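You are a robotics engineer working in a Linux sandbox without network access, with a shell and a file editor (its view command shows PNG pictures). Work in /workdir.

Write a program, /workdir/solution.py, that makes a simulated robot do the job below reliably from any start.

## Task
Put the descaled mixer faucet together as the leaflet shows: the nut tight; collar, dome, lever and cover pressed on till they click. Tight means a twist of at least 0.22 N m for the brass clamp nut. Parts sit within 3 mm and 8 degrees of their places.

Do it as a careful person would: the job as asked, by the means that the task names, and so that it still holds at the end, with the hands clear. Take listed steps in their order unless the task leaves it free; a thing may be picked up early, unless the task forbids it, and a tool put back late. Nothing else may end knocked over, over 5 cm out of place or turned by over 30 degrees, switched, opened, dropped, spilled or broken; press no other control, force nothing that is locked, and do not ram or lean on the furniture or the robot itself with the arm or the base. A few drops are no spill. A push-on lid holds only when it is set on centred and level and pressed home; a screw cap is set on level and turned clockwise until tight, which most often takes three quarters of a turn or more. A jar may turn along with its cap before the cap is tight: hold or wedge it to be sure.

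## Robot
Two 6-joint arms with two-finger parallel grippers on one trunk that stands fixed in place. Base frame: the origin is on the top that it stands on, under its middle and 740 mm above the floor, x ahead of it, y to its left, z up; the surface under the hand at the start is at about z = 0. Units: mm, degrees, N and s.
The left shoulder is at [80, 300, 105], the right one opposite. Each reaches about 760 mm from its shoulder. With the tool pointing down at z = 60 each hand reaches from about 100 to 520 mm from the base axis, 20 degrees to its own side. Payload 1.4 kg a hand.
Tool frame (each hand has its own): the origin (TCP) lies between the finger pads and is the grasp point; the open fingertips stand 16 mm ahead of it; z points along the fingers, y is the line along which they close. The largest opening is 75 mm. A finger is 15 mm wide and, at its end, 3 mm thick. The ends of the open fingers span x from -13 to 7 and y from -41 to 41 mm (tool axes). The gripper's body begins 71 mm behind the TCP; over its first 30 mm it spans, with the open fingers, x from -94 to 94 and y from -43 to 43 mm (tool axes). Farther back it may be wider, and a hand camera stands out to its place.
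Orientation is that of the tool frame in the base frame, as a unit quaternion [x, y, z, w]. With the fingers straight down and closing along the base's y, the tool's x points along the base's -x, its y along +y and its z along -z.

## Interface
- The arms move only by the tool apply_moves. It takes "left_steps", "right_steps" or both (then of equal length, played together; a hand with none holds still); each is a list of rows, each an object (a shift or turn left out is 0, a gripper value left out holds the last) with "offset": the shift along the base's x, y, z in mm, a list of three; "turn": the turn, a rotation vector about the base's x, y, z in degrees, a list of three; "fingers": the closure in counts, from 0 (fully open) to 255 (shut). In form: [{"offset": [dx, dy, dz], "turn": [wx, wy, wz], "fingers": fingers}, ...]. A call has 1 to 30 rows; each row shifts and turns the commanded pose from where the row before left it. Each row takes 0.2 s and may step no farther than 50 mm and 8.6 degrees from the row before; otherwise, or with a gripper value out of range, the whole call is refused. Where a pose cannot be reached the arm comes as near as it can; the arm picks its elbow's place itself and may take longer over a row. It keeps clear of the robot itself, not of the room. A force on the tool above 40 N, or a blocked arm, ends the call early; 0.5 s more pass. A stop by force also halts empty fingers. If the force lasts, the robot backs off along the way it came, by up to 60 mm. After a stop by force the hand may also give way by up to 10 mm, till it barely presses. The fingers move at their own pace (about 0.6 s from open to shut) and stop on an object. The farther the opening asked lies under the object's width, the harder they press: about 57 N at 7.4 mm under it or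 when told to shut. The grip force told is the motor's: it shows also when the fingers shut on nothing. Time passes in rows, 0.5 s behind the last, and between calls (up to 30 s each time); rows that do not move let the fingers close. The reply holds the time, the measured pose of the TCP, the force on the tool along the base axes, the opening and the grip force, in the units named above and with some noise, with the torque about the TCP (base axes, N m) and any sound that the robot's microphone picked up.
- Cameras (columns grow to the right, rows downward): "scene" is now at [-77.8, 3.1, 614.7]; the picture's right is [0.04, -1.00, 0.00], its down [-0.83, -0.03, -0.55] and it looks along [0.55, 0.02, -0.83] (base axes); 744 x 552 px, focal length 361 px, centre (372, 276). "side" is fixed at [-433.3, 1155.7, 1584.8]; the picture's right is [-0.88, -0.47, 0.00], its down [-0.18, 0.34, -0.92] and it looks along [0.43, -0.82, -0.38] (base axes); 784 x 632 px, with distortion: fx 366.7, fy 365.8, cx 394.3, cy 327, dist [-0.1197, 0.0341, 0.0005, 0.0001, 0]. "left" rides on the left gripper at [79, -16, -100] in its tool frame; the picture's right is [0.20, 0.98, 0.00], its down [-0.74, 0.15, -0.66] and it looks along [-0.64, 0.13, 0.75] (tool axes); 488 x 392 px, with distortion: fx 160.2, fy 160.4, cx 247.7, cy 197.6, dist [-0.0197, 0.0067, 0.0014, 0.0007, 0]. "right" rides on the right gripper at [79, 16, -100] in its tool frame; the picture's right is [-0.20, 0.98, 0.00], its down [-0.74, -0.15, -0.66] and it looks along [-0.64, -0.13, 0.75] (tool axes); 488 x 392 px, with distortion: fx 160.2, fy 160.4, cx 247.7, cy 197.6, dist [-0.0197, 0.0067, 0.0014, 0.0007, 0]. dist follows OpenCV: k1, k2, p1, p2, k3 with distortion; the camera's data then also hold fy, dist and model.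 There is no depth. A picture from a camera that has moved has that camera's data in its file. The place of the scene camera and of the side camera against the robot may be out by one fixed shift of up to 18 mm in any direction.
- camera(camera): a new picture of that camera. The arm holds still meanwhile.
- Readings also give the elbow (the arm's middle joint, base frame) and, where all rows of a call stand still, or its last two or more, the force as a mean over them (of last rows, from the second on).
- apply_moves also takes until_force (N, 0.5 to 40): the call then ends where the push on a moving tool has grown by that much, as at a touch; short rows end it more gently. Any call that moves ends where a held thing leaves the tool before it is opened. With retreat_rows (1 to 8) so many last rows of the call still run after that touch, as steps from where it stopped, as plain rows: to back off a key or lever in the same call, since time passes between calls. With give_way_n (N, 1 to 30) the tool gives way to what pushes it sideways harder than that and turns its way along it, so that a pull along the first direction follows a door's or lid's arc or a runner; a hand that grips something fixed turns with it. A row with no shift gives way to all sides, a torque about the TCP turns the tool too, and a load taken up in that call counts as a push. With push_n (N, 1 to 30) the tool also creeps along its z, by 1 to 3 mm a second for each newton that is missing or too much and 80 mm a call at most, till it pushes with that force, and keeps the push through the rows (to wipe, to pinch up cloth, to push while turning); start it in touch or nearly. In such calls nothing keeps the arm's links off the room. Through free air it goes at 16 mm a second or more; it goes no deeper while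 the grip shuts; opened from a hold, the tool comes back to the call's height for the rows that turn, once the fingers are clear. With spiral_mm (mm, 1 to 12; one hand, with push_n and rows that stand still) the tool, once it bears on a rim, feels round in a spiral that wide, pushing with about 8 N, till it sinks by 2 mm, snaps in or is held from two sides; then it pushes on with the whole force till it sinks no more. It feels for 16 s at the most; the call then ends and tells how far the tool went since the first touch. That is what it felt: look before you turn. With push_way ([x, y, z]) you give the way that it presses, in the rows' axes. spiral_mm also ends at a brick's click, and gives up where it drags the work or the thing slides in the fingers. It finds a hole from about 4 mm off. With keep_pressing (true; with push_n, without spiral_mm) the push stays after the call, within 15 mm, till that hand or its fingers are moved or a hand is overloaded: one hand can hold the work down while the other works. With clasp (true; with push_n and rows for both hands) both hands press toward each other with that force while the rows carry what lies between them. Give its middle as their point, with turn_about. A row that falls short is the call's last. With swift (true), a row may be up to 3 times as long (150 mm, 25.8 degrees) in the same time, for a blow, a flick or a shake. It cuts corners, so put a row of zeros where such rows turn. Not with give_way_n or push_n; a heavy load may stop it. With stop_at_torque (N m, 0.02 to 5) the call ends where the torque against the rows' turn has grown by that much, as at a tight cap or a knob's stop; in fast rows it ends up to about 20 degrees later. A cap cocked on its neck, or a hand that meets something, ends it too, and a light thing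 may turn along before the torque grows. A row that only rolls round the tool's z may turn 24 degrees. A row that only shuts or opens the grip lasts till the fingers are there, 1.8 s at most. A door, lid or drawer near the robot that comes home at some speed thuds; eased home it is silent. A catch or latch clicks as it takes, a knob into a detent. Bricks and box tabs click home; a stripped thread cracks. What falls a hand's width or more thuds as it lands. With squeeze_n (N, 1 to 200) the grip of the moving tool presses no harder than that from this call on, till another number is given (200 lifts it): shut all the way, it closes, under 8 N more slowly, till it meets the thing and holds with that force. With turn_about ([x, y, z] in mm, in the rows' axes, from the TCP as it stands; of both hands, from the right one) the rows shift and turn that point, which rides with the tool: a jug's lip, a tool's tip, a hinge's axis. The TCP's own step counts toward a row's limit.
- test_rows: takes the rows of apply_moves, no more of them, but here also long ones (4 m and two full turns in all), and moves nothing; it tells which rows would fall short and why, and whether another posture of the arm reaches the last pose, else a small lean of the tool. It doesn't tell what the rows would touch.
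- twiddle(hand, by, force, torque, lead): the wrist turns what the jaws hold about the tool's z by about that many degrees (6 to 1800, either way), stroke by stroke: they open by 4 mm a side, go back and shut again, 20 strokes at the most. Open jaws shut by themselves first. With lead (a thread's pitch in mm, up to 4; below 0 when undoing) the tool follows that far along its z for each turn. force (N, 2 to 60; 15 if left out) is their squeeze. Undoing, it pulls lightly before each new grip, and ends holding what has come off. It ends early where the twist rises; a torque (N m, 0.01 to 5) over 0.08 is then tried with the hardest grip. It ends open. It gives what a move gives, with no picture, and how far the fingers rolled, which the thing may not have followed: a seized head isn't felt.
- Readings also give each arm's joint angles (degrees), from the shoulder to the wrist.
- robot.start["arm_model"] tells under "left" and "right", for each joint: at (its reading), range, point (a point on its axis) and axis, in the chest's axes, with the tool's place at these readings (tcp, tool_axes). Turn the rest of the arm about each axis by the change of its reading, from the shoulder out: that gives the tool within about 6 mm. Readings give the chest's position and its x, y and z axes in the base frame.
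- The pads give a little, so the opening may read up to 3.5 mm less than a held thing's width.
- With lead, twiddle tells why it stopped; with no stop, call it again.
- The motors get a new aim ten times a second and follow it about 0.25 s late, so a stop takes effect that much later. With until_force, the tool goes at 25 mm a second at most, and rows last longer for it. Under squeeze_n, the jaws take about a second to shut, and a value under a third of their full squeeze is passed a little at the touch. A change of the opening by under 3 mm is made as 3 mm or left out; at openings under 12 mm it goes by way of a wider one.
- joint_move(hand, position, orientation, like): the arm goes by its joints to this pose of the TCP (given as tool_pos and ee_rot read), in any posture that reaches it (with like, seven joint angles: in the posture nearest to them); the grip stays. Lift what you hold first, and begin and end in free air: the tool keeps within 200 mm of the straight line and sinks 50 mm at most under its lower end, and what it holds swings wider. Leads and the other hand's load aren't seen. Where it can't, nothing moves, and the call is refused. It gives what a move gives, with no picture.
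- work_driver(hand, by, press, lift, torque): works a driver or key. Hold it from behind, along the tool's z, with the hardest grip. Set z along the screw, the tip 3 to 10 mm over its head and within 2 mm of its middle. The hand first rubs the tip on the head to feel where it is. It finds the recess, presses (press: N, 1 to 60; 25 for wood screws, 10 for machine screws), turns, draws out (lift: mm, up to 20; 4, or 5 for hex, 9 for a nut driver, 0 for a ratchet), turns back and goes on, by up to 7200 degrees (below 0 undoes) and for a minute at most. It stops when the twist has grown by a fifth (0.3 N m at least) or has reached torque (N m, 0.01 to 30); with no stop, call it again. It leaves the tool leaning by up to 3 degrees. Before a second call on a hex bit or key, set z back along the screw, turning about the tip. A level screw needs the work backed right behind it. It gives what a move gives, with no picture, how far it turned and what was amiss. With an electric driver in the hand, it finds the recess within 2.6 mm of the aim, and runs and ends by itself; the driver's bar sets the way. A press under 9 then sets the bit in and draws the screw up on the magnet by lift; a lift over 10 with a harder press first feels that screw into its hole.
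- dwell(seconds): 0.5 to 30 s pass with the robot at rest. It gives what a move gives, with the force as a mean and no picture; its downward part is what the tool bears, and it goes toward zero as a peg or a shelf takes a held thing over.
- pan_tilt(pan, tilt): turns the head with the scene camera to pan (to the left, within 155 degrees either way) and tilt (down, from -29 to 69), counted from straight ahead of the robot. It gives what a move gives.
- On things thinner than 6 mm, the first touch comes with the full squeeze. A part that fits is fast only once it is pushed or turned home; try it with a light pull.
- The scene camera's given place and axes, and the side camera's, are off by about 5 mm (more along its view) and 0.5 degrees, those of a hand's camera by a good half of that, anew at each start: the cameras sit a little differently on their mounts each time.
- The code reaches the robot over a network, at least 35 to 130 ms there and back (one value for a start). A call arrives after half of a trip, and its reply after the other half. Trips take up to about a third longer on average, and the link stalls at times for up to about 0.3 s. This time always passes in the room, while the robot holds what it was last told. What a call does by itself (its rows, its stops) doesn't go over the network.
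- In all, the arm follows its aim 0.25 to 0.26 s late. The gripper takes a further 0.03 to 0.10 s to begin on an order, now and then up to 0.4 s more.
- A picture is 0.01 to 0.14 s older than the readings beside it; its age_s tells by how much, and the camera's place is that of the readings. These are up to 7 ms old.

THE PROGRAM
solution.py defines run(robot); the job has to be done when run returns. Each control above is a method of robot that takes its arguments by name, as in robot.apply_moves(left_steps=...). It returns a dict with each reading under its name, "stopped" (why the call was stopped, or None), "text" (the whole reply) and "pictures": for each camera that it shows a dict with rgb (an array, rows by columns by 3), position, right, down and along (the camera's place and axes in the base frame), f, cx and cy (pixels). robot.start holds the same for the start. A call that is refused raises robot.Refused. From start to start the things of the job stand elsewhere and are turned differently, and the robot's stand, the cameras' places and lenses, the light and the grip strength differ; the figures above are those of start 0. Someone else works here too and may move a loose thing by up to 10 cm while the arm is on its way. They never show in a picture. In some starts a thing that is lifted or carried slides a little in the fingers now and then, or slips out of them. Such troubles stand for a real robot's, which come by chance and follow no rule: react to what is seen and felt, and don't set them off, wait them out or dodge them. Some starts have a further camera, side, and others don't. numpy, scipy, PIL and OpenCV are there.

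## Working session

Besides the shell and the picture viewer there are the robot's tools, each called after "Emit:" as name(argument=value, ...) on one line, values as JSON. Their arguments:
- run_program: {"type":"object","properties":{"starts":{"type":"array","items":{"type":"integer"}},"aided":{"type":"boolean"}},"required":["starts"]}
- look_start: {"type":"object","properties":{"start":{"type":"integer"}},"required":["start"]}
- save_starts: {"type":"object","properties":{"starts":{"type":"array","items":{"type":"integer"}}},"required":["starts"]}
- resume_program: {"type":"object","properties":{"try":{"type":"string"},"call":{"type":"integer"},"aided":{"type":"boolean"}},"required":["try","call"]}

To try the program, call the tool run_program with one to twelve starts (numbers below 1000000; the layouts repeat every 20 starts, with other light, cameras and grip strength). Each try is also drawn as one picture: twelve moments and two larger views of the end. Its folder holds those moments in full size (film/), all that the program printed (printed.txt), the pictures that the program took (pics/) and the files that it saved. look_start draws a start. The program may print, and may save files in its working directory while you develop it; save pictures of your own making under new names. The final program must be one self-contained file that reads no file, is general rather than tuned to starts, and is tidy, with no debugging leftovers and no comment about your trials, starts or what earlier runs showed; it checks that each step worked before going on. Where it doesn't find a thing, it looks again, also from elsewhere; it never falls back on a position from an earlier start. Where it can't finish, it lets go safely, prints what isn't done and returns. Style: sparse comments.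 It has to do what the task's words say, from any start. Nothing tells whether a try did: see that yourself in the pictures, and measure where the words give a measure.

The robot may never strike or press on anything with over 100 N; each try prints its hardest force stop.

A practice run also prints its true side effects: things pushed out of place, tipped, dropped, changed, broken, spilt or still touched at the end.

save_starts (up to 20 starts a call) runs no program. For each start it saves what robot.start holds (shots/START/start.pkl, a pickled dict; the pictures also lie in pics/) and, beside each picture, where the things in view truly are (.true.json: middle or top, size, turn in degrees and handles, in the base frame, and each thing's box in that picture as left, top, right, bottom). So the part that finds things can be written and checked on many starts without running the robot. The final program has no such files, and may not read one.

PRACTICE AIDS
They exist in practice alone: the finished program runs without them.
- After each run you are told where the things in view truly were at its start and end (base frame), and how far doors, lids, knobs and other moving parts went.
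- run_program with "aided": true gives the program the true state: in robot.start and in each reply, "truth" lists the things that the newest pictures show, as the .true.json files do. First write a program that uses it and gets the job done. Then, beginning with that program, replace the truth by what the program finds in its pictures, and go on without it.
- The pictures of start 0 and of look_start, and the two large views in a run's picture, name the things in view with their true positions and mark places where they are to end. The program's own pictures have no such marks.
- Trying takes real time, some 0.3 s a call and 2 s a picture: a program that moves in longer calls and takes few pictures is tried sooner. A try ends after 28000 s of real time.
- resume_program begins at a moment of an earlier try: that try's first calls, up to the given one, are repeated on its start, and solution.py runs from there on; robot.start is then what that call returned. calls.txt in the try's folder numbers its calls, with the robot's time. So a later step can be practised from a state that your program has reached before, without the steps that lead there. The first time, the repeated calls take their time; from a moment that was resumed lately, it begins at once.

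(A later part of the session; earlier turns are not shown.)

```bash
cd /workdir && cat src/e_arm.py src/f_scene.py
```

```text
# ---------------------------------------------------------------- moving

JOINTS = [0, 1, 3, 4, 5, 6]
STIFFNESS = np.radians([80, 80, 80, 10, 10, 10])


class Linkage(Thing):
    """An arm's six joints; its states are the errors of their readings."""

    def __init__(self, world, model, chest):
        self.rest, self.range = np.array(model["at"])[JOINTS], np.array(model["range"])[JOINTS]
        self.points, self.axes = np.array(model["point"])[JOINTS] + chest, unit(np.array(model["axis"])[JOINTS])
        self.end = frame(np.array(model["tcp"]) + chest, Rotation.from_matrix(np.array(model["tool_axes"]).T).as_matrix())
        self.q = self.rest
        root = Thing(world, "root", spread=(2, 2, 0.7, 0.1, 0.1, 0.1))
        super().__init__(world, "joints", parent=root, T=np.zeros(6), spread=(1.5, 0.9, 0.7, 2.8, 2.5, 2))

    def forward(self, q):
        """The tool's pose, and the tool's shift and turn for a degree of each joint."""
        T, axes, points = np.eye(4), [], []
        for axis, point, angle in zip(self.axes, self.points, q - self.rest):
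            axes.append(T[:3, :3] @ axis)
            points.append(carry(T, point))
            turn = rot(axis * angle)
            T = T @ frame(point - turn @ point, turn)
        T = T @ self.end
        return T, np.vstack([np.radians(np.cross(axes, T[:3, 3] - np.array(points))).T, np.array(axes).T])

    def solve(self, T, q):
        for _ in range(30):
            at, jacobian = self.forward(q)
            miss = np.r_[T[:3, 3] - at[:3, 3], rotvec(T[:3, :3] @ at[:3, :3].T)]
            if abs(miss).max() < 0.005:
                return q
            step = np.linalg.solve(jacobian.T @ jacobian + 1e-4 * np.eye(6), jacobian.T @ miss)
            q = q + step / max(1.0, abs(step).max() / 20)
        return None

    def margin(self, q):
        return -np.inf if q is None else np.minimum(q - self.range[:, 0], self.range[:, 1] - q).min()

    def pose(self):
        return self.parent.pose() @ self.forward(self.q + self.T)[0]

    def own_twists(self):
        T, jacobian = self.forward(self.q + self.T)
        turn = np.radians(jacobian[3:])
        return np.vstack([jacobian[:3] + np.cross(T[:3, 3], turn.T).T, turn])

    def correct(self, step):
        self.T = self.T + step


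def viewpoint(picture):
    axes = np.array([picture["right"], picture["down"], picture["along"]]).T
    return frame(picture["position"], Rotation.from_matrix(axes).as_matrix())


class Arm:
    WOBBLE = np.array([0.7, 0.7, 0.7, 0.22, 0.22, 0.22])

    def __init__(self, robot, world, side):
        self.robot, self.world, self.side, self.sign = robot, world, side, 1 if side == "left" else -1
        self.links = Linkage(world, robot.start["arm_model"][side], np.array(robot.start["chest position"]))
        self.tool = Thing(world, "tool", parent=self.links, spread=self.WOBBLE)
        self.palm = Thing(world, "palm", parent=self.tool, T=frame(PAD))
        self.read(robot.start)
        self.mount = inverse(self.links.pose()) @ viewpoint(robot.start["pictures"][side])
        self.camera = Thing(world, "camera", [Hull(box(-16, 16, -16, 16, -28, 2))], self.tool, self.mount, (2.2, 0.3))
        self.command, self.way, self.seen_from, self.heard = self.links.q, np.zeros(6), self.links.pose(), 0
        # Per joint: the bias and the half width of its dead band.
        self.play = np.c_[np.zeros(6), [0.5, 1.3, 1.15, 1.2, 0.75, 0.7]]
        self.play_cov = np.tile(np.diag([0.3, 0.05]), (6, 1, 1))

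    def find_fingertips(self, shot):
        """Tells the camera's place on its mount from where it sees the open fingers."""
        whole, ys = self.tool.shape, self.opening / 2 * np.array([1, -1])
        self.tool.shape = [finger(FINGERTIP, y, look=DARK, spacing=1.2, floor=-3) for y in ys]
        met = self.world.match([shot], [self.tool], 0.6, [self.pose()], (9, 5, 3, 2))
        self.tool.shape = whole
        return met > 0

    def read(self, reply):
        self.reply = reply
        told = {name: np.array(reply[f"{self.side}_{name}"])
                for name in ("tool_pos", "ee_rot", "joint angles", "opening", "ft_force", "moment")}
        pose = frame(told["tool_pos"], Rotation.from_quat(told["ee_rot"]).as_matrix())
        q = self.links.solve(pose, told["joint angles"][JOINTS])
        self.links.q = told["joint angles"][JOINTS] if q is None else q
        self.opening, self.force, self.moment = float(told["opening"]), told["ft_force"], told["moment"]
        ys = max(self.opening, 0.1) / 2 * np.array([1, -1])
        self.tool.shape = [finger(FINGER, y, swell=1.5) for y in ys] + [Hull(box(-85, 10, -50, 50, -160, -68))]

    def shoot(self):
        """A picture. What the joints' errors don't explain fades as the arm moves on."""
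        picture = self.robot.camera(camera=self.side)["pictures"][self.side]
        q = self.links.solve(viewpoint(picture) @ inverse(self.mount), self.links.q)
        self.links.q = self.links.q if q is None else q
        distance, angle = apart(self.links.pose(), self.seen_from)
        kept, states = 0.97 * np.exp(-distance / 150 - angle / 40), self.tool.states
        self.tool.T = nudge(kept * np.r_[self.tool.T[:3, 3], rotvec(self.tool.T[:3, :3])])
        self.world.cov[states] *= kept
        self.world.cov[:, states] *= kept
        self.tool.doubt(self.WOBBLE * np.sqrt(1 - kept ** 2))
        self.seen_from = self.links.pose()
        return Shot(picture, self.camera)

    def joints_for(self, pose, near=None):
        """The readings at which the tool truly has this pose, or None."""
        near = self.links.q if near is None else near
        q = self.links.solve(inverse(self.links.parent.pose()) @ pose @ inverse(self.tool.T), near + self.links.T)
        return None if q is None else q - self.links.T

    def pose(self):
        return self.tool.pose()

    def radial(self, p):
        return bearing(np.asarray(p)[:2] - self.links.points[0, :2])

    def room(self, *poses):
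        """The least distance of a joint from its stop, over these poses."""
        margins = []
        for pose in poses:
            start = self.links.rest + [self.radial(pose[:3, 3]), 0, 0, -20, 0, 0]
            margins.append(self.links.margin(self.joints_for(pose, start)))
        return min(margins)

    def bulk(self, opening):
        """Points in the tool frame that fill the fingers, and the rest of the hand."""
        sections = np.array(FINGER)[::-1]
        fingers = []
        for z in np.linspace(15.5, -71, 9):
            x0, x1, depth = (np.interp(z, sections[:, 0], sections[:, k]) for k in (1, 2, 3))
            fingers += [lattice(x0, x1, s * opening / 2, s * (opening / 2 + depth), z, z) for s in (1, -1)]
        camera = carry(self.camera.T, lattice(-15, 15, -15, 15, -28, 2))
        stalk = np.linspace(self.camera.T[:3, 3], [-15, 0, -140], 9)
        return np.vstack(fingers), np.vstack([lattice(-88, 10, -46, 46, -101, -70), lattice(-76, -14, -31, 31, -200, -101), camera, stalk])

    def rows(self, commands):
        rows, before = [], self.links.forward(self.command)[0]
        for q in commands:
            T = self.links.forward(q)[0]
            rows.append((T[:3, 3] - before[:3, 3], rotvec(T[:3, :3] @ before[:3, :3].T)))
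            before = T
        return rows

    def would_reach(self, poses):
        path = [self.links.q]
        for pose in poses:
            path.append(self.joints_for(pose, self.links.rest + [self.radial(pose[:3, 3]), 0, 0, -20, 0, 0]))
        rows = [{"offset": list(shift), "turn": list(turn)} for shift, turn in self.rows(path[1:])]
        return "every row is in reach" in self.robot.test_rows(**{self.side + "_steps": rows})["text"]

    def send(self, rows, **options):
        """Plays the rows. Gives whether they ran to their end."""
        for first in range(0, len(rows), 30):
            self.read(self.robot.apply_moves(**{self.side + "_steps": rows[first:first + 30]}, **options))
            self.heard += len(re.findall(r"heard:.*(snap|click)", self.reply["text"]))
            if self.reply["stopped"]:
                return False
        return True

    def command_joints(self, commands, rest=3, **options):
        rows = []
        for shift, turn in self.rows(commands):
            n = int(max(np.linalg.norm(shift) / 49, np.linalg.norm(turn) / 8.5)) + 1
            rows += [{"offset": list(shift / n), "turn": list(turn / n)}] * n
        finished = self.send(rows + [{}] * rest, **options)
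        self.command = np.array(commands[-1])
        if not finished:
            self.rebase()
        return finished

    def rebase(self):
        """After a stop, the robot goes on from where the arm stands."""
        self.command, self.way = self.links.q, np.zeros(6)
        self.play[:, 0] = 0
        self.play_cov[:, 0, 0] += 1

    def follow(self, path, free=True, **options):
        """Takes the joints along the path, leading each by its dead band. Free moves teach the bands."""
        at, command, commands = self.links.q.copy(), self.command, []
        moved, travel = np.zeros(6, bool), abs(path[-1] - self.links.q).max()
        for q in path:
            moving = abs(q - at) > 0.06
            self.way, at = np.where(moving, np.sign(q - at), self.way), np.where(moving, q, at)
            command = np.where(moving, q + self.play[:, 0] + self.way * self.play[:, 1], command)
            commands.append(np.clip(command, *(self.links.range + [0.3, -0.3]).T))
            moved |= moving
        finished = self.command_joints(commands, **options)
        if finished and free:
            self.learn(at, moved, travel)
        return finished

    def learn(self, aim, moved, travel):
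        self.play_cov[:, 0, 0] += 0.003 + min(0.2, (travel / 60) ** 2)
        self.play_cov[:, 1, 1] += 0.001 + min(0.05, (travel / 150) ** 2)
        if abs(aim - self.links.q).max() > 6:
            self.rebase()
            return
        for j in np.flatnonzero(moved):
            h, cov = np.array([1, self.way[j]]), self.play_cov[j]
            gain = cov @ h / (h @ cov @ h + 0.03)
            self.play[j] = np.clip(self.play[j] + gain * (aim[j] - self.links.q[j]), [-5, 0.2], [5, 2.5])
            cov -= np.outer(gain, h @ cov)

    def line(self, poses, step):
        """Joint readings along straight lines through the poses."""
        path, start = [self.links.q], self.pose()
        for end in poses:
            distance, angle = apart(start, end)
            turn = rotvec(end[:3, :3] @ start[:3, :3].T)
            for k in np.linspace(0, 1, int(max(distance / step, angle / min(6, step / 2))) + 2)[1:]:
                between = frame(start[:3, 3] + k * (end[:3, 3] - start[:3, 3]), rot(k * turn) @ start[:3, :3])
                path.append(self.joints_for(between, path[-1]))
                if path[-1] is None:
                    raise Setback(f"the {self.side} hand can't get there")
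            start = end
        return path[1:]

    def move(self, *poses, step=28, **options):
        return self.follow(self.line(poses, step), **options)

    def settle(self, pose, within=0.6, step=8):
        for _ in range(4):
            self.move(pose, step=step)
            if np.linalg.norm((carry(self.pose(), PAD) - carry(pose, PAD)) * [1, 1, 0.5]) < within:
                break

    def push(self, point, force, torque=0.0):
        """Presses straight down at the point, and twists, by winding up the joints' springs."""
        T, jacobian = self.links.forward(self.links.q + self.links.T)
        down = -force * UP
        moment = np.cross(point - self.pose()[:3, 3], down) / 1000 + torque * UP
        wind = (np.degrees(jacobian[:3].T @ down) / 1000 + jacobian[3:].T @ moment) / STIFFNESS
        self.way = np.clip(wind / 0.5, -1, 1)
        goal = np.clip(self.links.q + self.play[:, 0] + wind + self.way * self.play[:, 1], *(self.links.range + [0.3, -0.3]).T)
        return self.command_joints(np.linspace(self.command, goal, 4)[1:], rest=2)

    def grip(self, opening, squeeze=200):
        self.send([{"fingers": float(np.clip(255 * (1 - opening / 75), 0, 255))}], squeeze_n=squeeze)


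# ---------------------------------------------------------------- the scene

def heading_of(tool):
    return wrap(bearing(tool[:3, 1]) - 90)


def raised(T, dz):
    return frame([0, 0, dz]) @ T


def blend(A, B, k):
    return frame(A[:3, 3] + k * (B[:3, 3] - A[:3, 3]), rot(k * rotvec(B[:3, :3] @ A[:3, :3].T)) @ A[:3, :3])


class Part(Thing):
    def __init__(self, world, kind):
        super().__init__(world, kind.name, kind.shape(GREY))
        self.kind, self.done = kind, False
        self.gape = kind.width + 14 if kind.aside else min(75, kind.width + 28)
        eyes = np.array([(300.0, 200, 150), (-300, 200, -150), (0, -300, 20)])
        corners = [piece.corners[::3] for piece in self.shape if isinstance(piece, Hull)]
        self.cloud = np.vstack([edges_of(self.shape, eye)[::4, :3] for eye in eyes] + corners)

    def grasp(self, arm, heading, lean):
        return leaning(carry(self.pose(), [0, 0, self.kind.hold]), heading, lean) @ frame([0, arm.sign * self.kind.aside, 0] - PAD)


class Scene:
    """Where everything is: finds things, and moves the hands freely among them."""

    def __init__(self, robot):
        self.robot, self.world = robot, World()
        self.arms = [Arm(robot, self.world, side) for side in ("right", "left")]
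        self.body = Thing(self.world, "faucet body", body_shape())
        self.trays = {name: Thing(self.world, name + " tray", tray_shape(look)) for name, look in (("yellow", YELLOW), ("orange", ORANGE))}
        self.parts = [Part(self.world, kind) for kind in STEPS]
        self.anchors = [self.body, *self.trays.values()]
        for thing in self.anchors + self.parts:
            thing.T, thing.present = upright(yaw=180), False

    def other(self, arm):
        return self.arms[arm is self.arms[0]]

    def faucet(self):
        return [self.body] + [part for part in self.parts if part.done]

    def clear(self, arm, pose, opening, margin, ignore=(), absent=()):
        """Whether the hand, with what it holds, is free at this pose. The fingers may touch what is ignored."""
        away = [thing for each in (arm, *absent) for thing in (each.tool, each.camera)]
        fingers, hand = (carry(pose, points) for points in arm.bulk(opening))
        held = [part for part in self.parts if part.parent is arm.palm]
        near = np.vstack([fingers] + [carry(pose @ arm.palm.T @ part.T, part.cloud) for part in held])
        for thing in self.world.things:
            if thing.present and thing.shape and thing not in away + held:
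                if thing.holds(hand, max(margin, 7)) or thing not in ignore and thing.holds(near, margin):
                    return False
        return hand[:, 2].min() > 12 + margin / 2

    def travel(self, arm, goal, ignore=()):
        """Moves to the goal by the lowest free way."""
        start = arm.pose()
        ways = [[goal]]
        for height in np.arange(max(start[2, 3], goal[2, 3]), 300, 25):
            for shares in ((0, 1), (0.3, 1), (0, 0.7), (0.3, 0.7), (0.5,)):
                vias = [blend(start, goal, k) for k in shares]
                ways.append([raised(via, height - via[2, 3]) for via in vias] + [goal])
        for way in ways:
            if self.passable(arm, start, way, ignore) and arm.would_reach(way):
                return arm.move(*way)
        raise Setback(f"the {arm.side} hand finds no free way")

    def passable(self, arm, start, way, ignore):
        q, ends = arm.links.q, (start, way[-1])
        for a, b in zip([start] + way, way):
            for k in np.linspace(0, 1, int(max(np.divide(apart(a, b), (25, 12)))) + 2)[1:]:
                pose = blend(a, b, k)
                q, free = arm.joints_for(pose, q), min(apart(pose, end)[0] for end in ends)
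                if arm.links.margin(q) < 1.5:
                    return False
                if free > 12 and not self.clear(arm, pose, arm.opening, min(18, 0.3 * free - 2), ignore if free < 70 else ()):
                    return False
        return True

    def look(self, arm, anchors):
        """A picture, in which the anchors fix the camera's pose."""
        shot = arm.shoot()
        shot.met = {}
        for thing in anchors:
            if thing.present:
                shot.met[thing] = (self.world.match([shot], [thing], 0.6) or self.locate(shot, thing, thing.pose()[:3, 3], 120)
                                   or self.world.match([shot], [thing], 0.5, [thing.pose()], COARSE))
        if shot.met.get(self.body) and self.faucet()[1:]:
            shot.met[self.faucet()[-1]] = self.world.match([shot], self.faucet()[1:], 0.35, reaches=FINE[1:])
        return shot

    def locate(self, shot, thing, centre, span):
        """Searches one picture for the thing. Gives the share of its outline that was met, or 0."""
        yaw = bearing(thing.pose()[:3, 0])
        if not isinstance(thing, Part):
            poses = shot.search(thing.shape, [*centre[:2], 0], span, 12, yaw + np.arange(-90, 90, 10))
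            poses = [pose for pose in poses if shot.shows(shot.project(pose[:3, 3], shot.camera.pose()), 50)][:3]
            return poses and self.world.match([shot], [thing], 0.5, poses, COARSE, anew=(30, 30, 0.1, 0.03, 0.03, 10), sure=0.5) or 0

        def vacant(pose):
            return all(apart(pose, part.pose())[0] > 28 for part in self.parts if part.present and part is not thing)

        hub = [piece for piece in thing.shape if isinstance(piece, Tube) or isinstance(piece, Rim) and piece.r > 5]
        poses = [pose for pose in shot.search(hub, [*centre[:2], thing.kind.lies], span, 3, [yaw]) if vacant(pose)][:3]
        if thing.kind.turn is not None:
            poses = [shot.best_turn(thing.shape, pose) for pose in poses]
        return self.world.match([shot], [thing], 0.12 + thing.kind.shows / 2, poses, anew=(8, 8, 0.3, 0.2, 0.2, 8),
                                sure=thing.kind.shows, allowed=lambda: vacant(thing.pose()))

    def go_and_see(self, arm, point, swings=(0, 30, -30, 60, -60)):
        """Brings the hand's camera over the point. Gives whether it could."""
        for swing in swings:
            for lean in (6, 16, 26, 36):
                heading = arm.radial(point) + swing
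                pose = leaning(carry(upright(*point[:2], 0, heading), [25 - 4.8 * lean, 0, 195]), heading, lean)
                if arm.room(pose) > 3 and self.clear(arm, pose, 75, 12) and arm.would_reach([pose]):
                    self.travel(arm, pose)
                    return True
        return False

    def find(self, things, centre, span):
        """Looks around the centre, from ever other places, until all the things are seen."""
        for swings in ((0, 30, -30, 60, -60), (45, 70), (-45, -70)):
            for offset in ((0, 0), (0, -0.55), (0, 0.55), (0.45, 0), (-0.45, 0)):
                point = centre[:2] + span * np.array(offset)
                arm = self.arms[int(point[1] > 0)]
                if self.go_and_see(arm, point, swings):
                    shot = self.look(arm, [anchor for anchor in self.anchors if anchor not in things])
                    for thing in things:
                        shot.met[thing] = self.locate(shot, thing, centre, span)
                    note("find", None, [shot], joints=arm.links.T)
                    things = [thing for thing in things if not shot.met[thing]]
                    if not things:
                        return
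        raise Setback(f"the {things[0].name} is nowhere to be seen")

    def survey(self):
        ahead = np.array([330.0, 0.0])
        for arm in self.arms:
            arm.find_fingertips(Shot(self.robot.start["pictures"][arm.side], arm.camera))
            arm.move(leaning(arm.pose()[:3, 3] + [-20, 0, 70], heading_of(arm.pose()), 16))
        self.find([self.body], ahead, 300)
        for arm in self.arms:
            self.go_and_see(arm, self.body.pose()[:2, 3] + [0, 70 * arm.sign])
            note("tie", None, [self.look(arm, [self.body])], joints=arm.links.T)
        for (name, tray), arm in zip(self.trays.items(), self.arms):
            self.find([tray], ahead + [0, 290 * arm.sign], 350)
            self.find([part for part in self.parts if part.kind.tray == name], tray.pose()[:2, 3], 140)
```

```bash
cd /workdir && cat src/g_job.py; cat dev/z_dev.py dev/main1.py dev/lg.sh dev/v.py dev/replay.py
```

```text
# ---------------------------------------------------------------- the job

# Doubts: of a part on its tray, of a part just gripped, and of one that may have slid in the grip.
LOOSE = (4, 4, 0.3, 0.1, 0.1, 3)
GRIPPED = (1.2, 0.3, 1.2, 0.5, 1.5, 0.5)
SLID = (4, 0.3, 4, 2, 8, 2)

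PITCH = 1.5
# The reading of a tight nut's twist in N m, the joints' friction included.
TIGHT = 0.6
# Ways onto the faucet: height over the rim, dip, and shift toward the dipped side.
ENTRIES = {
    "over": [(6, 7, 3), (0, 7, 3), (-2, 7, -4), (-7, 3, -4), (-12, 0, 0)],
    "hook": [(7, 7, 1.5), (0.5, 7, 1.5), (0.5, 7, -2)],
    "into": [(7, 9, -3), (-0.5, 9, -3), (-1, 9, 6), (-3, 8, 6), (-4.5, 3, 4), (-5, 0, 1)],
    "plain": [(4, 0, 0), (-4, 0, 0)],
}


class Job(Scene):
    def standing(self, part):
        return inverse(self.body.pose()) @ part.pose()

    def on_axis(self, part, held, z, heading, twist=0):
        """The tool pose that has the part, held so, on the faucet's axis with its foot at z."""
        place = self.body.pose() @ upright(z=z, yaw=(part.kind.turn or 0) + twist)
        if part.kind.turn is None:
            place = place @ upright(yaw=heading - heading_of(place @ inverse(held)))
        return place @ inverse(held)

    def target(self, arm, part, z, heading, twist=0):
        return self.on_axis(part, arm.palm.T @ part.T, z, heading, twist)

    # Choosing how to take a part

    def plan_grasp(self, part):
        """An arm and a grasp that is free on the tray and leaves room in the joints at the faucet, or None."""
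        kind, at, post = part.kind, part.pose(), self.body.pose()[:3, 3]
        options = []
        for arm in self.arms:
            reach = np.linalg.norm(at[:2, 3] - arm.links.points[0, :2])
            for lean in (26, 30, 34, 38, 42, 46) if reach < 620 else ():
                for swing in range(-100, 101, 10):
                    grasp = part.grasp(arm, arm.radial(at[:3, 3]) + swing, lean)
                    hover = self.on_axis(part, inverse(grasp) @ at, kind.hover, arm.radial(post))
                    askew = abs(wrap(heading_of(hover) - arm.radial(post)))
                    cost = lean + abs(swing) / 6 + askew / 4 + reach / 8
                    if kind.name == "spout":
                        # Seen along its pipe, it would hide the post.
                        cost += max(0, 25 - abs(wrap(heading_of(grasp) - bearing(-at[:3, 0])))) / 1.5
                    if askew < (40 if kind.fix == "key" else 70):
                        options.append((cost, arm, grasp, hover))
        for _, arm, grasp, hover in sorted(options, key=lambda option: option[0]):
            seated = raised(hover, kind.seat - kind.hover)
            if arm.room(hover) < {"click": 7, "key": 13}.get(kind.fix, 4) or not self.graspable(arm, part, grasp):
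                continue
            if (kind.fix == "drop" or self.clear(arm, seated, part.gape, 4, self.faucet(), [self.other(arm)])) and arm.would_reach([raised(grasp, 60), grasp]):
                return arm, grasp
        return None

    def graspable(self, arm, part, grasp):
        return arm.room(grasp, raised(grasp, 60)) > 5 and all(
            self.clear(arm, raised(grasp, dz), part.gape, 4, (part, *self.trays.values()), [self.other(arm)]) for dz in (0, 20, 40, 60))

    def turn_on_tray(self, part):
        """Turns a part where it stands, so that a grasp will suit the faucet."""
        point, post = part.pose()[:3, 3], self.body.pose()[:3, 3]
        arm = self.arms[int(point[1] > 0)]
        wanted = wrap(part.kind.turn - bearing(self.standing(part)[:3, 0]) - arm.radial(post) + arm.radial(point))
        for by in wanted * np.array([1, 0.8, 0.6, 0.4]):
            for middle in sorted(range(-90, 91, 15), key=abs):
                headings = arm.radial(point) + middle + np.linspace(-by / 2, by / 2, 7)
                arc = [part.grasp(arm, heading, 6) for heading in headings]
                if all(self.graspable(arm, part, pose) for pose in arc) and arm.would_reach([raised(arc[0], 60), *arc]):
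                    self.take(arm, part, arc[0])
                    arm.move(*[raised(part.grasp(arm, heading, 6), 5) for heading in headings], step=10)
                    return self.set_down(arm, part, point[2])
        raise Setback(f"the {part.name} can't be turned")

    def watch(self, arm, z, heading):
        """Posts the idle hand where its camera sees the faucet across the working hand's view."""
        post = self.body.pose()[:3, 3]
        for across in (85, 100, 70, 115):
            for lean in (36, 44, 52):
                facing = heading - arm.sign * across
                pose = leaning(carry(upright(*post, facing), [-150, 0, z + 45]), facing, lean)
                if apart(pose, arm.pose())[0] < 25:
                    return
                if arm.room(pose) > 4 and self.clear(arm, pose, 75, 18, absent=[self.other(arm)]) and arm.would_reach([pose]):
                    return self.travel(arm, pose)
        raise Setback(f"the {arm.side} hand finds no place to watch from")

    def withdraw(self, arm):
        self.travel(arm, leaning([290, 320 * arm.sign, 210], 0, 20))

    # Handling

    def take(self, arm, part, grasp):
        """Closes in on the part under the hand's camera and grips it."""
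        kind, heading, lean = part.kind, heading_of(grasp), 180 - tilt(grasp)
        self.travel(arm, raised(grasp, 60))
        part.put(None, upright(*part.pose()[:2, 3], kind.lies, bearing(part.pose()[:3, 0])), LOOSE)
        for height, within in ((16, 2), (0, 0.8)):
            expected = part.pose()
            shot = self.look(arm, [self.trays[kind.tray]])
            shot.met[part] = self.locate(shot, part, expected[:3, 3], 110)
            note("approach", part, [shot])
            if height and not shot.met[part] or max(apart(expected, part.pose())) > 15:
                part.present = shot.met[part] > 0
                raise Setback(f"the {part.name} is not where it was")
            grasp = part.grasp(arm, heading, lean)
            arm.grip(part.gape)
            arm.settle(raised(grasp, height), within)
        arm.grip(0, kind.squeeze)
        note("gripped", part, opening=arm.opening)
        if not -min(5, kind.width / 2) < arm.opening - kind.width < 2.5:
            raise Setback(f"the grip missed the {part.name}")
        held = inverse(arm.pose()) @ part.pose()
        held[1, 3] -= carry(held, [0, 0, kind.hold])[1] + arm.sign * kind.aside
        arm.palm.put(arm.tool, arm.pose() @ frame(PAD), GRIPPED)
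        part.put(arm.palm, arm.pose() @ held, (0, 0, 0, 0, 0, 2))

    def set_down(self, arm, part, z):
        arm.move(raised(arm.pose(), z - 1 - part.pose()[2, 3]), step=4, free=False)
        arm.grip(part.gape)
        at = part.pose()
        part.put(None, upright(*at[:2, 3], z, bearing(at[:3, 0])), LOOSE)
        part.shape = part.kind.shape(GREY)
        arm.move(raised(arm.pose(), 60))
        arm.grip(75)

    def pick(self, part):
        for _ in range(3):
            plan = self.plan_grasp(part)
            if plan or part.kind.fix != "key":
                break
            self.turn_on_tray(part)
        if not plan:
            raise Setback(f"no grasp suits the {part.name}")
        arm, grasp = plan
        heading = heading_of(self.on_axis(part, inverse(grasp) @ part.pose(), part.kind.meets, arm.radial(self.body.pose()[:3, 3])))
        note("plan", part, arm=arm.side, heading=heading_of(grasp), lean=180 - tilt(grasp), post=heading)
        self.watch(self.other(arm), part.kind.meets, heading)
        self.take(arm, part, grasp)
        arm.move(raised(arm.pose(), 15), raised(arm.pose(), 60), step=12)
        part.shape = part.kind.shape()
        shot = self.look(arm, [])
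        shot.met[part] = self.in_hand(arm, part, [shot])
        note("lifted", part, [shot], opening=arm.opening)
        return arm, heading

    def in_hand(self, arm, part, shots):
        """Fits the held part, which may have slid or swung in the grip."""
        guesses = [arm.palm.pose() @ frame(shift, rot([0, pitch, 0])) for shift in ((0, 0, 0), (0, 0, 5)) for pitch in (-9, 0, 9)]
        return self.world.match(shots, [part], 0.3, guesses, mover=arm.palm, anew=SLID, sure=0.3)

    def see_both(self, arm):
        shots = [self.look(each, [self.body]) for each in (arm, self.other(arm))]
        if not any(shot.met[self.body] for shot in shots):
            raise Setback("the faucet is out of sight")
        return shots

    def align(self, arm, part, heading, gaps=(9, 5, 4)):
        for gap in gaps:
            shots = self.see_both(arm)
            shots[0].met[part] = self.in_hand(arm, part, shots)
            note("align", part, shots)
            arm.settle(self.target(arm, part, part.kind.meets + gap, heading), 0.6, 4)

    def lower(self, arm, part, heading, z, twist=0):
        """Lowers the part along the axis. Gives the height that it reached."""
        start = self.standing(part)[2, 3]
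        arm.move(*[self.target(arm, part, h, heading, twist) for h in np.linspace(start, z, int(abs(start - z) / 10) + 2)[1:]], step=3, free=False)
        note("lowered", part, to=z, force=arm.force, opening=arm.opening)
        return self.standing(part)[2, 3]

    def press(self, arm, part, forces):
        heard = arm.heard
        point = carry(part.pose(), [0, 0, part.kind.hold])
        for force in forces:
            arm.push(point, force)
            note("pressed", part, n=force, force=arm.force, limit=arm.links.margin(arm.command))
            if arm.heard > heard:
                break
        arm.push(point, 0)
        return arm.heard > heard

    def release(self, arm, part):
        kind = part.kind
        arm.grip(part.gape)
        yaw = bearing(self.standing(part)[:3, 0])
        part.put(self.body, self.body.pose() @ upright(z=kind.seat, yaw=yaw), (0.5, 0.5, 2, 0.5, 0.5, 3))
        arm.move(raised(arm.pose(), kind.meets + kind.hold + 30 - arm.pose()[2, 3]), step=10)
        arm.grip(75)
        self.body.doubt((1, 1, 0, 0, 0, 0.5))
        shots = self.see_both(arm)
        shots[0].met[part] = self.world.match(shots, [part], 0.2)
        note("released", part, shots)
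        part.done = True

    def tipped(self, arm, part, heading, dz, angle, shift, twist=0):
        """The tool pose with the part over its place, one side dipped and shifted that way."""
        z = part.kind.meets + dz
        level, foot = self.target(arm, part, z, heading, twist), carry(self.body.pose(), [0, 0, z])
        sides = {"hook": -arm.sign * level[:3, 1], "into": unit(level[:3, 2] * [1, 1, 0])}
        side = sides.get(part.kind.entry, -unit(level[:3, 2] * [1, 1, 0]))
        return frame(foot + shift * side, rot(angle * np.cross(UP, side))) @ frame(-foot) @ level

    def engage(self, arm, part, heading):
        """Dips one edge past the rim, draws it against the wall there, and levels the part going down."""
        kind = part.kind
        way = [self.tipped(arm, part, heading, *pose) for pose in ENTRIES[kind.entry]]
        arm.settle(way[0], 0.8, 3)
        arm.move(*way[1:], step=2, free=False)
        note("engaged", part, force=arm.force)

    def seek_key(self, arm, part, heading):
        for twist in (0, 3, 6, -1, -4, -7, -10, -13, 5, 9, 12):
            if self.lower(arm, part, heading, part.kind.meets - 8, twist) < part.kind.meets - 5:
                return bearing(self.standing(part)[:3, 0]) - part.kind.turn
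        raise Setback("no key")

    def screw_down(self, arm, part):
        """Turns the nut clockwise in strokes about the post until it is tight."""
        self.withdraw(self.other(arm))
        z, post = self.standing(part)[2, 3], self.body.pose()[:3, 3]
        span = [heading_of(arm.pose())]
        for way in (-5, 5):
            for heading in span[0] + way * np.arange(1, 30):
                pose = self.target(arm, part, z - 4, heading)
                if arm.room(pose) < 4 or not self.clear(arm, pose, 75, 4, [part, *self.faucet()]) or not arm.would_reach([pose]):
                    break
                span.append(heading)
        first, last = max(span), min(span)
        for _ in range(int(3000 / (first - last + 1))):
            if self.stroke(arm, part, z - 1.5, last):
                return
            z -= PITCH * (first - last) / 360
            arm.grip(75)
            arm.move(*[self.target(arm, part, z, heading) for heading in np.linspace(last, first, 9)[1:]], step=16)
            arm.settle(self.target(arm, part, z, first), 1.5)
            arm.grip(0)
            note("regrip", part, [self.look(arm, [self.body])], z=z, span=[first, last], opening=arm.opening)
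        raise Setback("the nut does not get tight")

    def stroke(self, arm, part, z, last):
        """One stroke. Where the twist rises, small steps tell whether the nut is tight."""
        heading = heading_of(arm.pose())
        while heading > last + 4:
            arc = [self.target(arm, part, z, h) for h in np.linspace(heading, last, 9)[1:]]
            if arm.move(*arc, step=7, free=False, stop_at_torque=0.45) and arm.moment[2] < 0.3:
                return False
            heading = heading_of(arm.pose())
            for heading in heading - 1.5 * np.arange(1, 9):
                arm.move(self.target(arm, part, z, heading), free=False)
                note("feel", heading=heading, at=heading_of(arm.pose()), m=arm.moment[2] / 10)
                if arm.moment[2] > TIGHT:
                    return True
        return False

    def fit_part(self, part):
        kind = part.kind
        arm, heading = self.pick(part)
        self.travel(arm, self.target(arm, part, kind.hover, heading))
        self.align(arm, part, heading, (9, 6))
        checkpoint(self, f"{self.parts.index(part)}a")
        self.engage(arm, part, heading)
        if kind.fix == "slide":
            self.lower(arm, part, heading, kind.seat + 8)
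        elif kind.fix == "screw":
            self.lower(arm, part, heading, 150)
            self.screw_down(arm, part)
        elif kind.fix != "drop":
            twist = self.seek_key(arm, part, heading) if kind.turn == 0 else 0
            self.lower(arm, part, heading, kind.seat - 2, twist)
            if kind.fix == "click":
                self.press(arm, part, (5, 10, 15, 20, 25, 30))
        self.release(arm, part)


# ================= development only
import pickle, time, traceback, os
np.set_printoptions(precision=1, suppress=True, linewidth=220)
DEV = dict(n=0, job=None, log=None, truth={}, calls=[], t0=time.time())
def truth_pose(t):
    n=t['name']; T=upright(t['centre'][0],t['centre'][1],t['foot_top_z'][0],t['yaw']-90)
    return T@upright({'swivel spout':-70.5,'mixer lever':-33,'blue mixer cartridge':-1.5}.get(n,0))
class Recorder:
    def __init__(s, robot): s._r=robot; s.start=robot.start; s.Refused=robot.Refused; s.note(robot.start)
    def note(s, r):
        if r.get('truth'):
            for n in {t['name'] for t in r['truth']}:
                new=[t for t in r['truth'] if t['name']==n]; old=DEV['truth'].get(n,[])
                if 'ring' in n and len(new)==1 and old: old=sorted(old,key=lambda t:np.linalg.norm(np.subtract(t['centre'],new[0]['centre'])))[-1:]; new+=[t for t in old if t['centre']!=new[0]['centre']]
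                DEV['truth'][n]=new
    def __getattr__(s, name):
        def call(**kw):
            r=getattr(s._r,name)(**kw); s.note(r)
            DEV['calls'].append((name,kw,{k:(v if k!='pictures' else {c:dict(p,rgb=cv2.imencode('.png',p['rgb'])[1]) for c,p in v.items() if name=='camera'}) for k,v in r.items()}))
            if name not in('test_rows','camera'):
                extra=[l for l in r['text'].split('\n') if l.strip() and 'joints allow' not in l and not l.startswith(('left_','right_','chest','head pan','time'))]
                if r.get('stopped') or extra: say('   ',name,'stopped:',r.get('stopped'),'|',' '.join(extra)[:260])
            return r
        return call
def say(*a): print(*a,file=DEV['log'],flush=True)
def overlay(shot,things,sc=2):
    w=shot.camera.world; B=w.blockers(shot); im=(255*(shot.rgb/255.)**.8).astype(np.uint8); C=shot.camera.pose()
    im=cv2.resize(im,None,fx=sc,fy=sc,interpolation=cv2.INTER_CUBIC)
    for t in things:
        for u in np.round((shot.trace(t.shape,t.pose(),C,B)[1]+.5)*sc-.5).astype(int): im[u[1],u[0]]=(255,0,255) if t.parent is None else (0,255,255)
    return im[::-1,::-1]
def true_of(thing):
    ts=[t for n,l in DEV['truth'].items() if thing.name in n for t in l]
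    return min(ts,key=lambda t:np.linalg.norm(truth_pose(t)[:3,3]-thing.pose()[:3,3])) if ts else None
def short(n): return {'white glide ring':'WR','black seal ring':'BR','faucet body':'body'}.get(n,n[:4])
def note(tag,part=None,shots=None,**kw):
    job=DEV['job']; s=f"[{DEV.get('base',0)+len(DEV['calls'])}] {tag}"
    if part is not None:
        near=job.body.present and np.hypot(*job.standing(part)[:2,3])<40
        T=job.standing(part) if near else part.pose(); s+=f" {short(part.name)} {'on' if near else 'at'} {T[:3,3]} t{tilt(T):.1f} y{bearing(T[:3,0]):.1f}"
        if part.parent is not None and part.parent.name=='palm' and shots:
            x=inverse(frame(PAD))@part.parent.T; s+=f" palm {x[:3,3].round().astype(int)}{rotvec(x[:3,:3]).round().astype(int)}"
        t=true_of(part)
        if t and shots:
            P=truth_pose(t)
            if near and 'faucet body' in DEV['truth']: P=inverse(truth_pose(DEV['truth']['faucet body'][0]))@P
            s+=f" TRUE {P[:3,3].round().astype(int)} t{t['tilt']} y{bearing(P[:3,0]):.0f}"
    if shots:
        for x in shots:
            s+=' |'
            for t,v in getattr(x,'met',{}).items():
                if v or t is part or t is job.body: s+=f" {short(t.name)}{v:.2f}".replace('0.','.')
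                if part is None and v and true_of(t):
                    P=truth_pose(true_of(t)); d=np.r_[t.pose()[:3,3]-P[:3,3],wrap(bearing(t.pose()[:3,0])-bearing(P[:3,0]))].round().astype(int)
                    s+='('+','.join(map(str,d[:3 if hasattr(t,'kind') and t.kind.turn is None else 4]))+')'
        DEV['n']+=1; s+=f" #{DEV['n']}"
        cv2.imwrite(f"v{DEV['n']:03d}.jpg",np.hstack([overlay(x,[t for t in job.world.things if t.present and t.shape and t.name not in('tool','camera')]) for x in shots])[:,:,::-1],[1,92])
    say(s,*[f"{k}={np.round(v,2 if abs(np.asarray(v)).max()<1 else 1) if not isinstance(v,str) else v}" for k,v in kw.items()])
def checkpoint(job,name):
    w=job.world; ix={id(t):k for k,t in enumerate(w.things)}
    plain=lambda o:{k:v for k,v in vars(o).items() if isinstance(v,(np.ndarray,float,int,bool,str)) and k not in('cloud','gape')}
    st=dict(cov=w.cov,things=[(None if t.parent is None else ix[id(t.parent)],plain(t)) for t in w.things],arms=[plain(a) for a in job.arms],start=DEV['start'],truth=DEV['truth'])
    pickle.dump(st,open(f"ck_{name}.pkl",'wb')); say('CHECKPOINT',name,'call',DEV.get('base',0)+len(DEV['calls']),'cpu',round(time.process_time()))
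def resume(robot,path):
    st=pickle.load(open('/workdir/runs/'+path,'rb')); DEV['start']=robot.start=st['start']; DEV['truth']=st['truth']; job=DEV['job']=Job(robot); w=job.world; w.cov=st['cov']
    for t,(p,d) in zip(w.things,st['things']): vars(t).update(d); t.parent=None if p is None else w.things[p]
    r=robot.dwell(seconds=0.5)
    for a,d in zip(job.arms,st['arms']): vars(a).update(d); a.read(r)
    for p in job.parts:
        if p.parent is not None: p.shape=p.kind.shape()
    return job
def run(robot):
    DEV['log']=open('log.txt','w'); rec=Recorder(robot)
    try:
        DEV['start']=dict(robot.start); RES=globals().get('RESUME')
        if RES: DEV['base']=RES[1]
        job=DEV['job']=resume(rec,RES[0]) if RES else Job(rec); main(job)
    except Exception:
        say(traceback.format_exc()); print(traceback.format_exc()[-150:])
    say('wall',round(time.time()-DEV['t0']),'cpu',round(time.process_time()))
    pickle.dump((DEV['start'],DEV['calls']),open('calls.pkl','wb'))
def main(job):
    job.survey(); checkpoint(job,'s')
    for k,p in enumerate(job.parts[:8]): job.fit_part(p); checkpoint(job,k)
#!/bin/bash
# lg.sh RUN [from-pattern] [lines]
cd /workdir/runs; grep -v '^  File\|^    [a-z~]*[ (=.].*[)]$\|^ *[~^]*$\|^Traceback\|job=DEV' $1/log.txt | sed -n "/${2:-.}/,\$p" | head -${3:-40} | sed 's/\[ */[/g; s/  */ /g; s/ \]/]/g' | cut -c1-${4:-210}
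import sys,cv2,numpy as np
# v.py run n[:x,y,w,h] ... [-s scale] : contact sheet of overlays
a=sys.argv[1:]; run=a[0]; sc=1; cols=2; ims=[]; i=1; crop=None
while i<len(a):
    if a[i]=='-s': sc=float(a[i+1]); i+=2; continue
    if a[i]=='-c': cols=int(a[i+1]); i+=2; continue
    if a[i]=='-r': run=a[i+1]; i+=2; continue
    if a[i]=='-k': crop=[int(x) for x in a[i+1].split(',')]; i+=2; continue
    im=cv2.imread(f'/workdir/runs/{run}/v{int(a[i]):03d}.jpg'); x,y,w,h=crop or (268,300,440,400)
    for k in range(im.shape[1]//976):
        c=cv2.resize(im[y:y+h,k*976+x:k*976+x+w],None,fx=sc,fy=sc,interpolation=cv2.INTER_CUBIC); cv2.putText(c,a[i],(3,16),0,.6,(0,0,255),2); ims.append(c)
    i+=1
h=max(i.shape[0] for i in ims);w=max(i.shape[1] for i in ims); out=np.zeros((h*-(-len(ims)//cols),w*min(cols,len(ims)),3),np.uint8)
for k,i in enumerate(ims): out[k//cols*h:k//cols*h+i.shape[0],k%cols*w:k%cols*w+i.shape[1]]=i
cv2.imwrite('/tmp/a.png',out)
"""replay.py RUN MAIN: runs the current sources open-loop on the recorded replies of a run."""
import sys,glob,os,pickle,cv2,numpy as np
class Replay:
    class Refused(Exception): pass
    def __init__(s,run): s.start,s.calls=pickle.load(open(f'/workdir/runs/{run}/calls.pkl','rb')); s.k=0
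    def __getattr__(s,name):
        kind=lambda n,kw:(n,'fingers' in str(kw),tuple(k for k in kw if 'steps' in k),kw.get('camera'))
        def call(**kw):
            if name=='test_rows':
                if s.calls[s.k][0]!=name: return {'text':'every row is in reach'}
            else:
                while s.calls[s.k][0]=='test_rows': s.k+=1
                want=kind(name,kw)
                if kind(*s.calls[s.k][:2])!=want:
                    if name=='apply_moves' and not want[1]: return s.last
                    while kind(*s.calls[s.k][:2])!=want: s.k+=1
            n,_,r=s.calls[s.k]; s.k+=1
            r=dict(r,pictures={c:dict(p,rgb=cv2.imdecode(p['rgb'],1)) for c,p in r.get('pictures',{}).items()})
            if 'left_tool_pos' in r: s.last=r
            return r
        return call
def load(main=None):
    G={}
    for f in sorted(glob.glob('/workdir/src/[a-y]_*.py'))+['/workdir/dev/z_dev.py']+([f'/workdir/dev/{main}.py'] if main else []): exec(compile(open(f).read(),f,'exec'),G)
    return G
if __name__=='__main__':
    for run in sys.argv[2:]:
        G=load(sys.argv[1]); d=f'/workdir/runs/re_{run}'; os.makedirs(d,exist_ok=True); os.chdir(d); G['run'](Replay(run))
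```

```bash
cd /workdir && for r in 022_start0 023_start0 024_start0 025_start0; do echo $r; grep -h "CHECKPOINT\|^wall" runs/$r/log.txt | tr '\n' ';'; echo; done; dev/lg.sh 024_start0 . 70 200; ls runs | tail -30 | tr '\n' ' '
```

```text
022_start0
CHECKPOINT 7c call 318 cpu 3;wall 483 cpu 3;
023_start0
CHECKPOINT 8a call 352 cpu 6;CHECKPOINT 8 call 373 cpu 8;CHECKPOINT 9a call 401 cpu 13;CHECKPOINT 9 call 424 cpu 16;wall 714 cpu 18;
024_start0
CHECKPOINT 9a call 405 cpu 9;CHECKPOINT 9 call 472 cpu 16;CHECKPOINT 10a call 503 cpu 21;CHECKPOINT 10 call 524 cpu 23;wall 628 cpu 23;
025_start0
wall 60 cpu 1;
[375] plan leve at [345.5 250.2 1.2] t0.0 y178.1 arm=left heading=-19.9 lean=26.0 post=-44.3
[381] approach leve at [345.1 251.3 3.7] t0.0 y178.5 TRUE [341 255 4] t0 y-180 | oran.73 leve.66 #1
[384] approach leve at [344.9 251.4 3.5] t0.0 y178.5 TRUE [341 255 4] t0 y-180 | oran.64 leve.66 #2
[390] gripped leve at [344.9 251.4 3.5] t0.0 y178.5 opening=36.8
[392] lifted leve at [344.3 252. 60.6] t0.9 y179.1 palm [-1 1 1][0 1 0] TRUE [338 256 62] t0 y-180 | leve.64 #3 opening=36.8
[396] align leve on [0.2 -3.3 212.] t0.4 y0.3 palm [-2 1 2][0 0 0] TRUE [5 -3 214] t0 y-0 | body.59 dome.64 leve.56 | body.74 dome.57 #4
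[402] align leve on [-0.9 -1.4 213.] t0.2 y-0.1 palm [-2 1 2][0 0 0] TRUE [4 -1 215] t0 y-0 | body.60 dome.62 leve.55 | body.75 dome.56 #5
CHECKPOINT 9a call 405 cpu 9
[409] over leve on [1.2 -1. 203.] t0.3 y0.2 off=[1.5 0.]
[411] poke leve on [3. 1.3 198.2] t0.6 y-0.3 palm [-2 1 2][0 0 0] TRUE [8 0 199] t1 y-0 | body.63 dome.63 #6
[414] over leve on [-1.4 0.1 203.5] t0.1 y-0.0 off=[-1.5 0.]
[416] poke leve on [-0.5 2.6 198.] t0.8 y-0.6 palm [-2 1 2][0 0 0] TRUE [4 2 199] t1 y-1 | body.64 dome.62 #7
[421] over leve on [0.4 1.5 203.3] t0.1 y0.1 off=[0. 1.5]
[423] poke leve on [-0.5 1.4 198.] t0.8 y-0.0 palm [-2 1 2][0 0 0] TRUE [4 1 199] t1 y-0 | body.64 dome.63 #8
[428] over leve on [-1.4 -1.3 209.7] t1.3 y0.1 off=[0. -1.5]
[430] poke leve on [-0.8 -0.3 197.9] t1.0 y-0.3 palm [-2 1 2][0 0 0] TRUE [4 -1 198] t1 y-0 | body.62 dome.62 #9
[435] over leve on [2.6 -1.5 201.2] t0.1 y0.4 off=[3 0]
[437] poke leve on [1.6 0.6 198.2] t0.4 y-0.1 palm [-2 1 2][0 0 0] TRUE [6 -1 199] t0 y-0 | body.65 dome.62 #10
[441] over leve on [0.4 -2.8 203.9] t0.2 y-0.0 off=[0 -3]
[443] poke leve on [-0.1 -1. 198.] t0.5 y-0.0 palm [-2 1 2][0 0 0] TRUE [5 -1 199] t1 y-0 | body.59 dome.61 #11
[448] over leve on [1.4 -0.7 200.6] t0.6 y-0.1 off=[0 0]
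[450] poke leve on [-1. -0.3 198.] t0.4 y-0.1 palm [-2 1 2][0 0 0] TRUE [3 -2 199] t1 y-0 | body.60 dome.61 #12
[455] over leve on [-0.3 -1.2 203.5] t0.1 y0.1 off=[0 0]
[457] poke leve on [-2.7 1.8 196.6] t0.4 y-0.2 palm [-2 1 2][0 0 0] TRUE [2 1 197] t1 y-0 | body.64 dome.61 #13
[458] lowered leve on [-2.8 -0.5 196.2] t0.5 y0.3 to=193.6 force=[4.9 -5.6 4.1] opening=36.8
[459] lowered leve on [-2.2 1.2 195.8] t0.8 y0.1 to=190.6 force=[6.7 -5.9 7.2] opening=36.8
[461] on leve on [-3.1 1.3 196.] t0.9 y0.0 palm [-2 1 2][0 0 0] TRUE [1 0 196] t1 y-0 | body.64 dome.63 | body.72 dome.59 #14
[462] pressed leve on [-1.9 0.4 181.] t1.6 y0.1 n=5 force=[-1.9 1.8 -1.1] limit=12.2
[463] pressed leve on [-1.2 0.1 179.6] t2.0 y0.1 n=10 force=[0. 1.4 9.8] limit=10.5
 apply_moves stopped: None | heard: snap
[464] pressed leve on [0.1 -0.2 177.4] t2.5 y0.2 n=15 force=[-2.1 3.9 14.3] limit=8.3
[467] pressed leve on [-3.7 0.4 180.9] t1.6 y0.4 palm [-2 1 2][0 0 0] TRUE [0 0 183] t0 y-0 | body.60 dome.56 | body.73 dome.57 #15 snap=True
[472] released leve on [-0.2 -0.1 182.3] t0.3 y-0.4 TRUE [0 0 183] t0 y-0 | body.69 dome.51 leve.61 | body.74 dome.62 #16
CHECKPOINT 9 call 472 cpu 16
[473] plan cove at [278.8 188.5 4.1] t0.0 y-180.0 arm=left heading=-27.0 lean=30.0 post=-47.0
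[476] approach cove at [280.5 189. 4.] t0.0 y-180.0 TRUE [278 192 4] t0 y-180 | oran.62 cove.94 #17
[482] approach cove at [280.9 188.9 4.1] t0.0 y-180.0 TRUE [278 192 4] t0 y-180 | oran.72 cove.86 #18
[488] gripped cove at [280.9 188.9 4.1] t0.0 y-180.0 opening=20.8
[490] lifted cove at [283.2 187.1 65.] t0.2 y-180.0 palm [-1 0 -1][0 0 0] TRUE [282 190 63] t1 y-180 | cove.65 #19 opening=20.8
[494] align cove on [-0.3 -2.5 226.7] t0.4 y7.1 palm [-1 0 -1][0 0 0] TRUE [0 -2 226] t0 y6 | body.63 leve.61 cove.90 | body.73 leve.56 #20
[499] align cove on [-0.6 0.5 226.2] t0.2 y6.3 palm [-1 0 0][0 1 0] TRUE [0 1 225] t0 y5 | body.61 leve.61 cove.88 | body.73 leve.58 #21
CHECKPOINT 10a call 503 cpu 21
[507] engaged cove on [0.3 -0.9 215.5] t0.8 y6.4 force=[5.9 -6.6 7.5]
[508] lowered cove on [-0.6 1.8 216.7] t0.6 y6.3 to=212.5 force=[-3.7 5.5 -5.7] opening=20.8
[509] lowered cove on [-0.4 0.6 215.3] t1.2 y6.4 to=209.5 force=[4.9 -5.5 7.8] opening=20.8
[511] on cove on [-0.5 2.5 215.4] t1.3 y6.3 palm [-1 0 0][0 1 0] TRUE [0 3 215] t2 y5 | body.60 leve.63 | body.72 leve.58 #22
[512] pressed cove on [1. 2.2 213.9] t0.9 y6.3 n=5 force=[2.2 -2.1 11.1] limit=15.9
[513] pressed cove on [2.1 2.1 212.6] t0.4 y6.2 n=10 force=[-1. 1.1 11.1] limit=13.1
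[514] pressed cove on [3.4 2. 211.6] t0.2 y6.2 n=15 force=[-0.3 0.6 16.9] limit=10.1
[515] pressed cove on [3.9 1.8 206.5] t0.8 y6.1 n=20 force=[0.7 1.3 18.4] limit=7.3
[516] pressed cove on [3.6 1.9 203.9] t1.3 y6.1 n=25 force=[-0.1 1.8 25.7] limit=4.9
[519] pressed cove on [-0.3 3. 215.2] t1.2 y6.0 palm [-1 0 0][0 1 0] TRUE [0 3 215] t1 y5 | body.65 leve.62 | body.74 leve.57 #23 snap=False
[524] released cove on [-0.3 0.2 212.9] t0.1 y6.2 TRUE [0 4 209] t23 y6 | body.66 leve.62 cove.33 | body.75 leve.55 #24
CHECKPOINT 10 call 524 cpu 23
wall 628 cpu 23
010_start0 011_start0 011_start4 012_start12 012_start3 012_start5 013_start1 013_start19 013_start5 014_start0 014_start3 014_start4 015_start0 016_start0 016_start3 017_start0 018_start0 018_start3 019_start0 020_start0 021_start0 022_start0 023_start0 024_start0 025_start0 re_012_start12 re_012_start5 re_017_start0 re_023_start0 re_024_start0 
```

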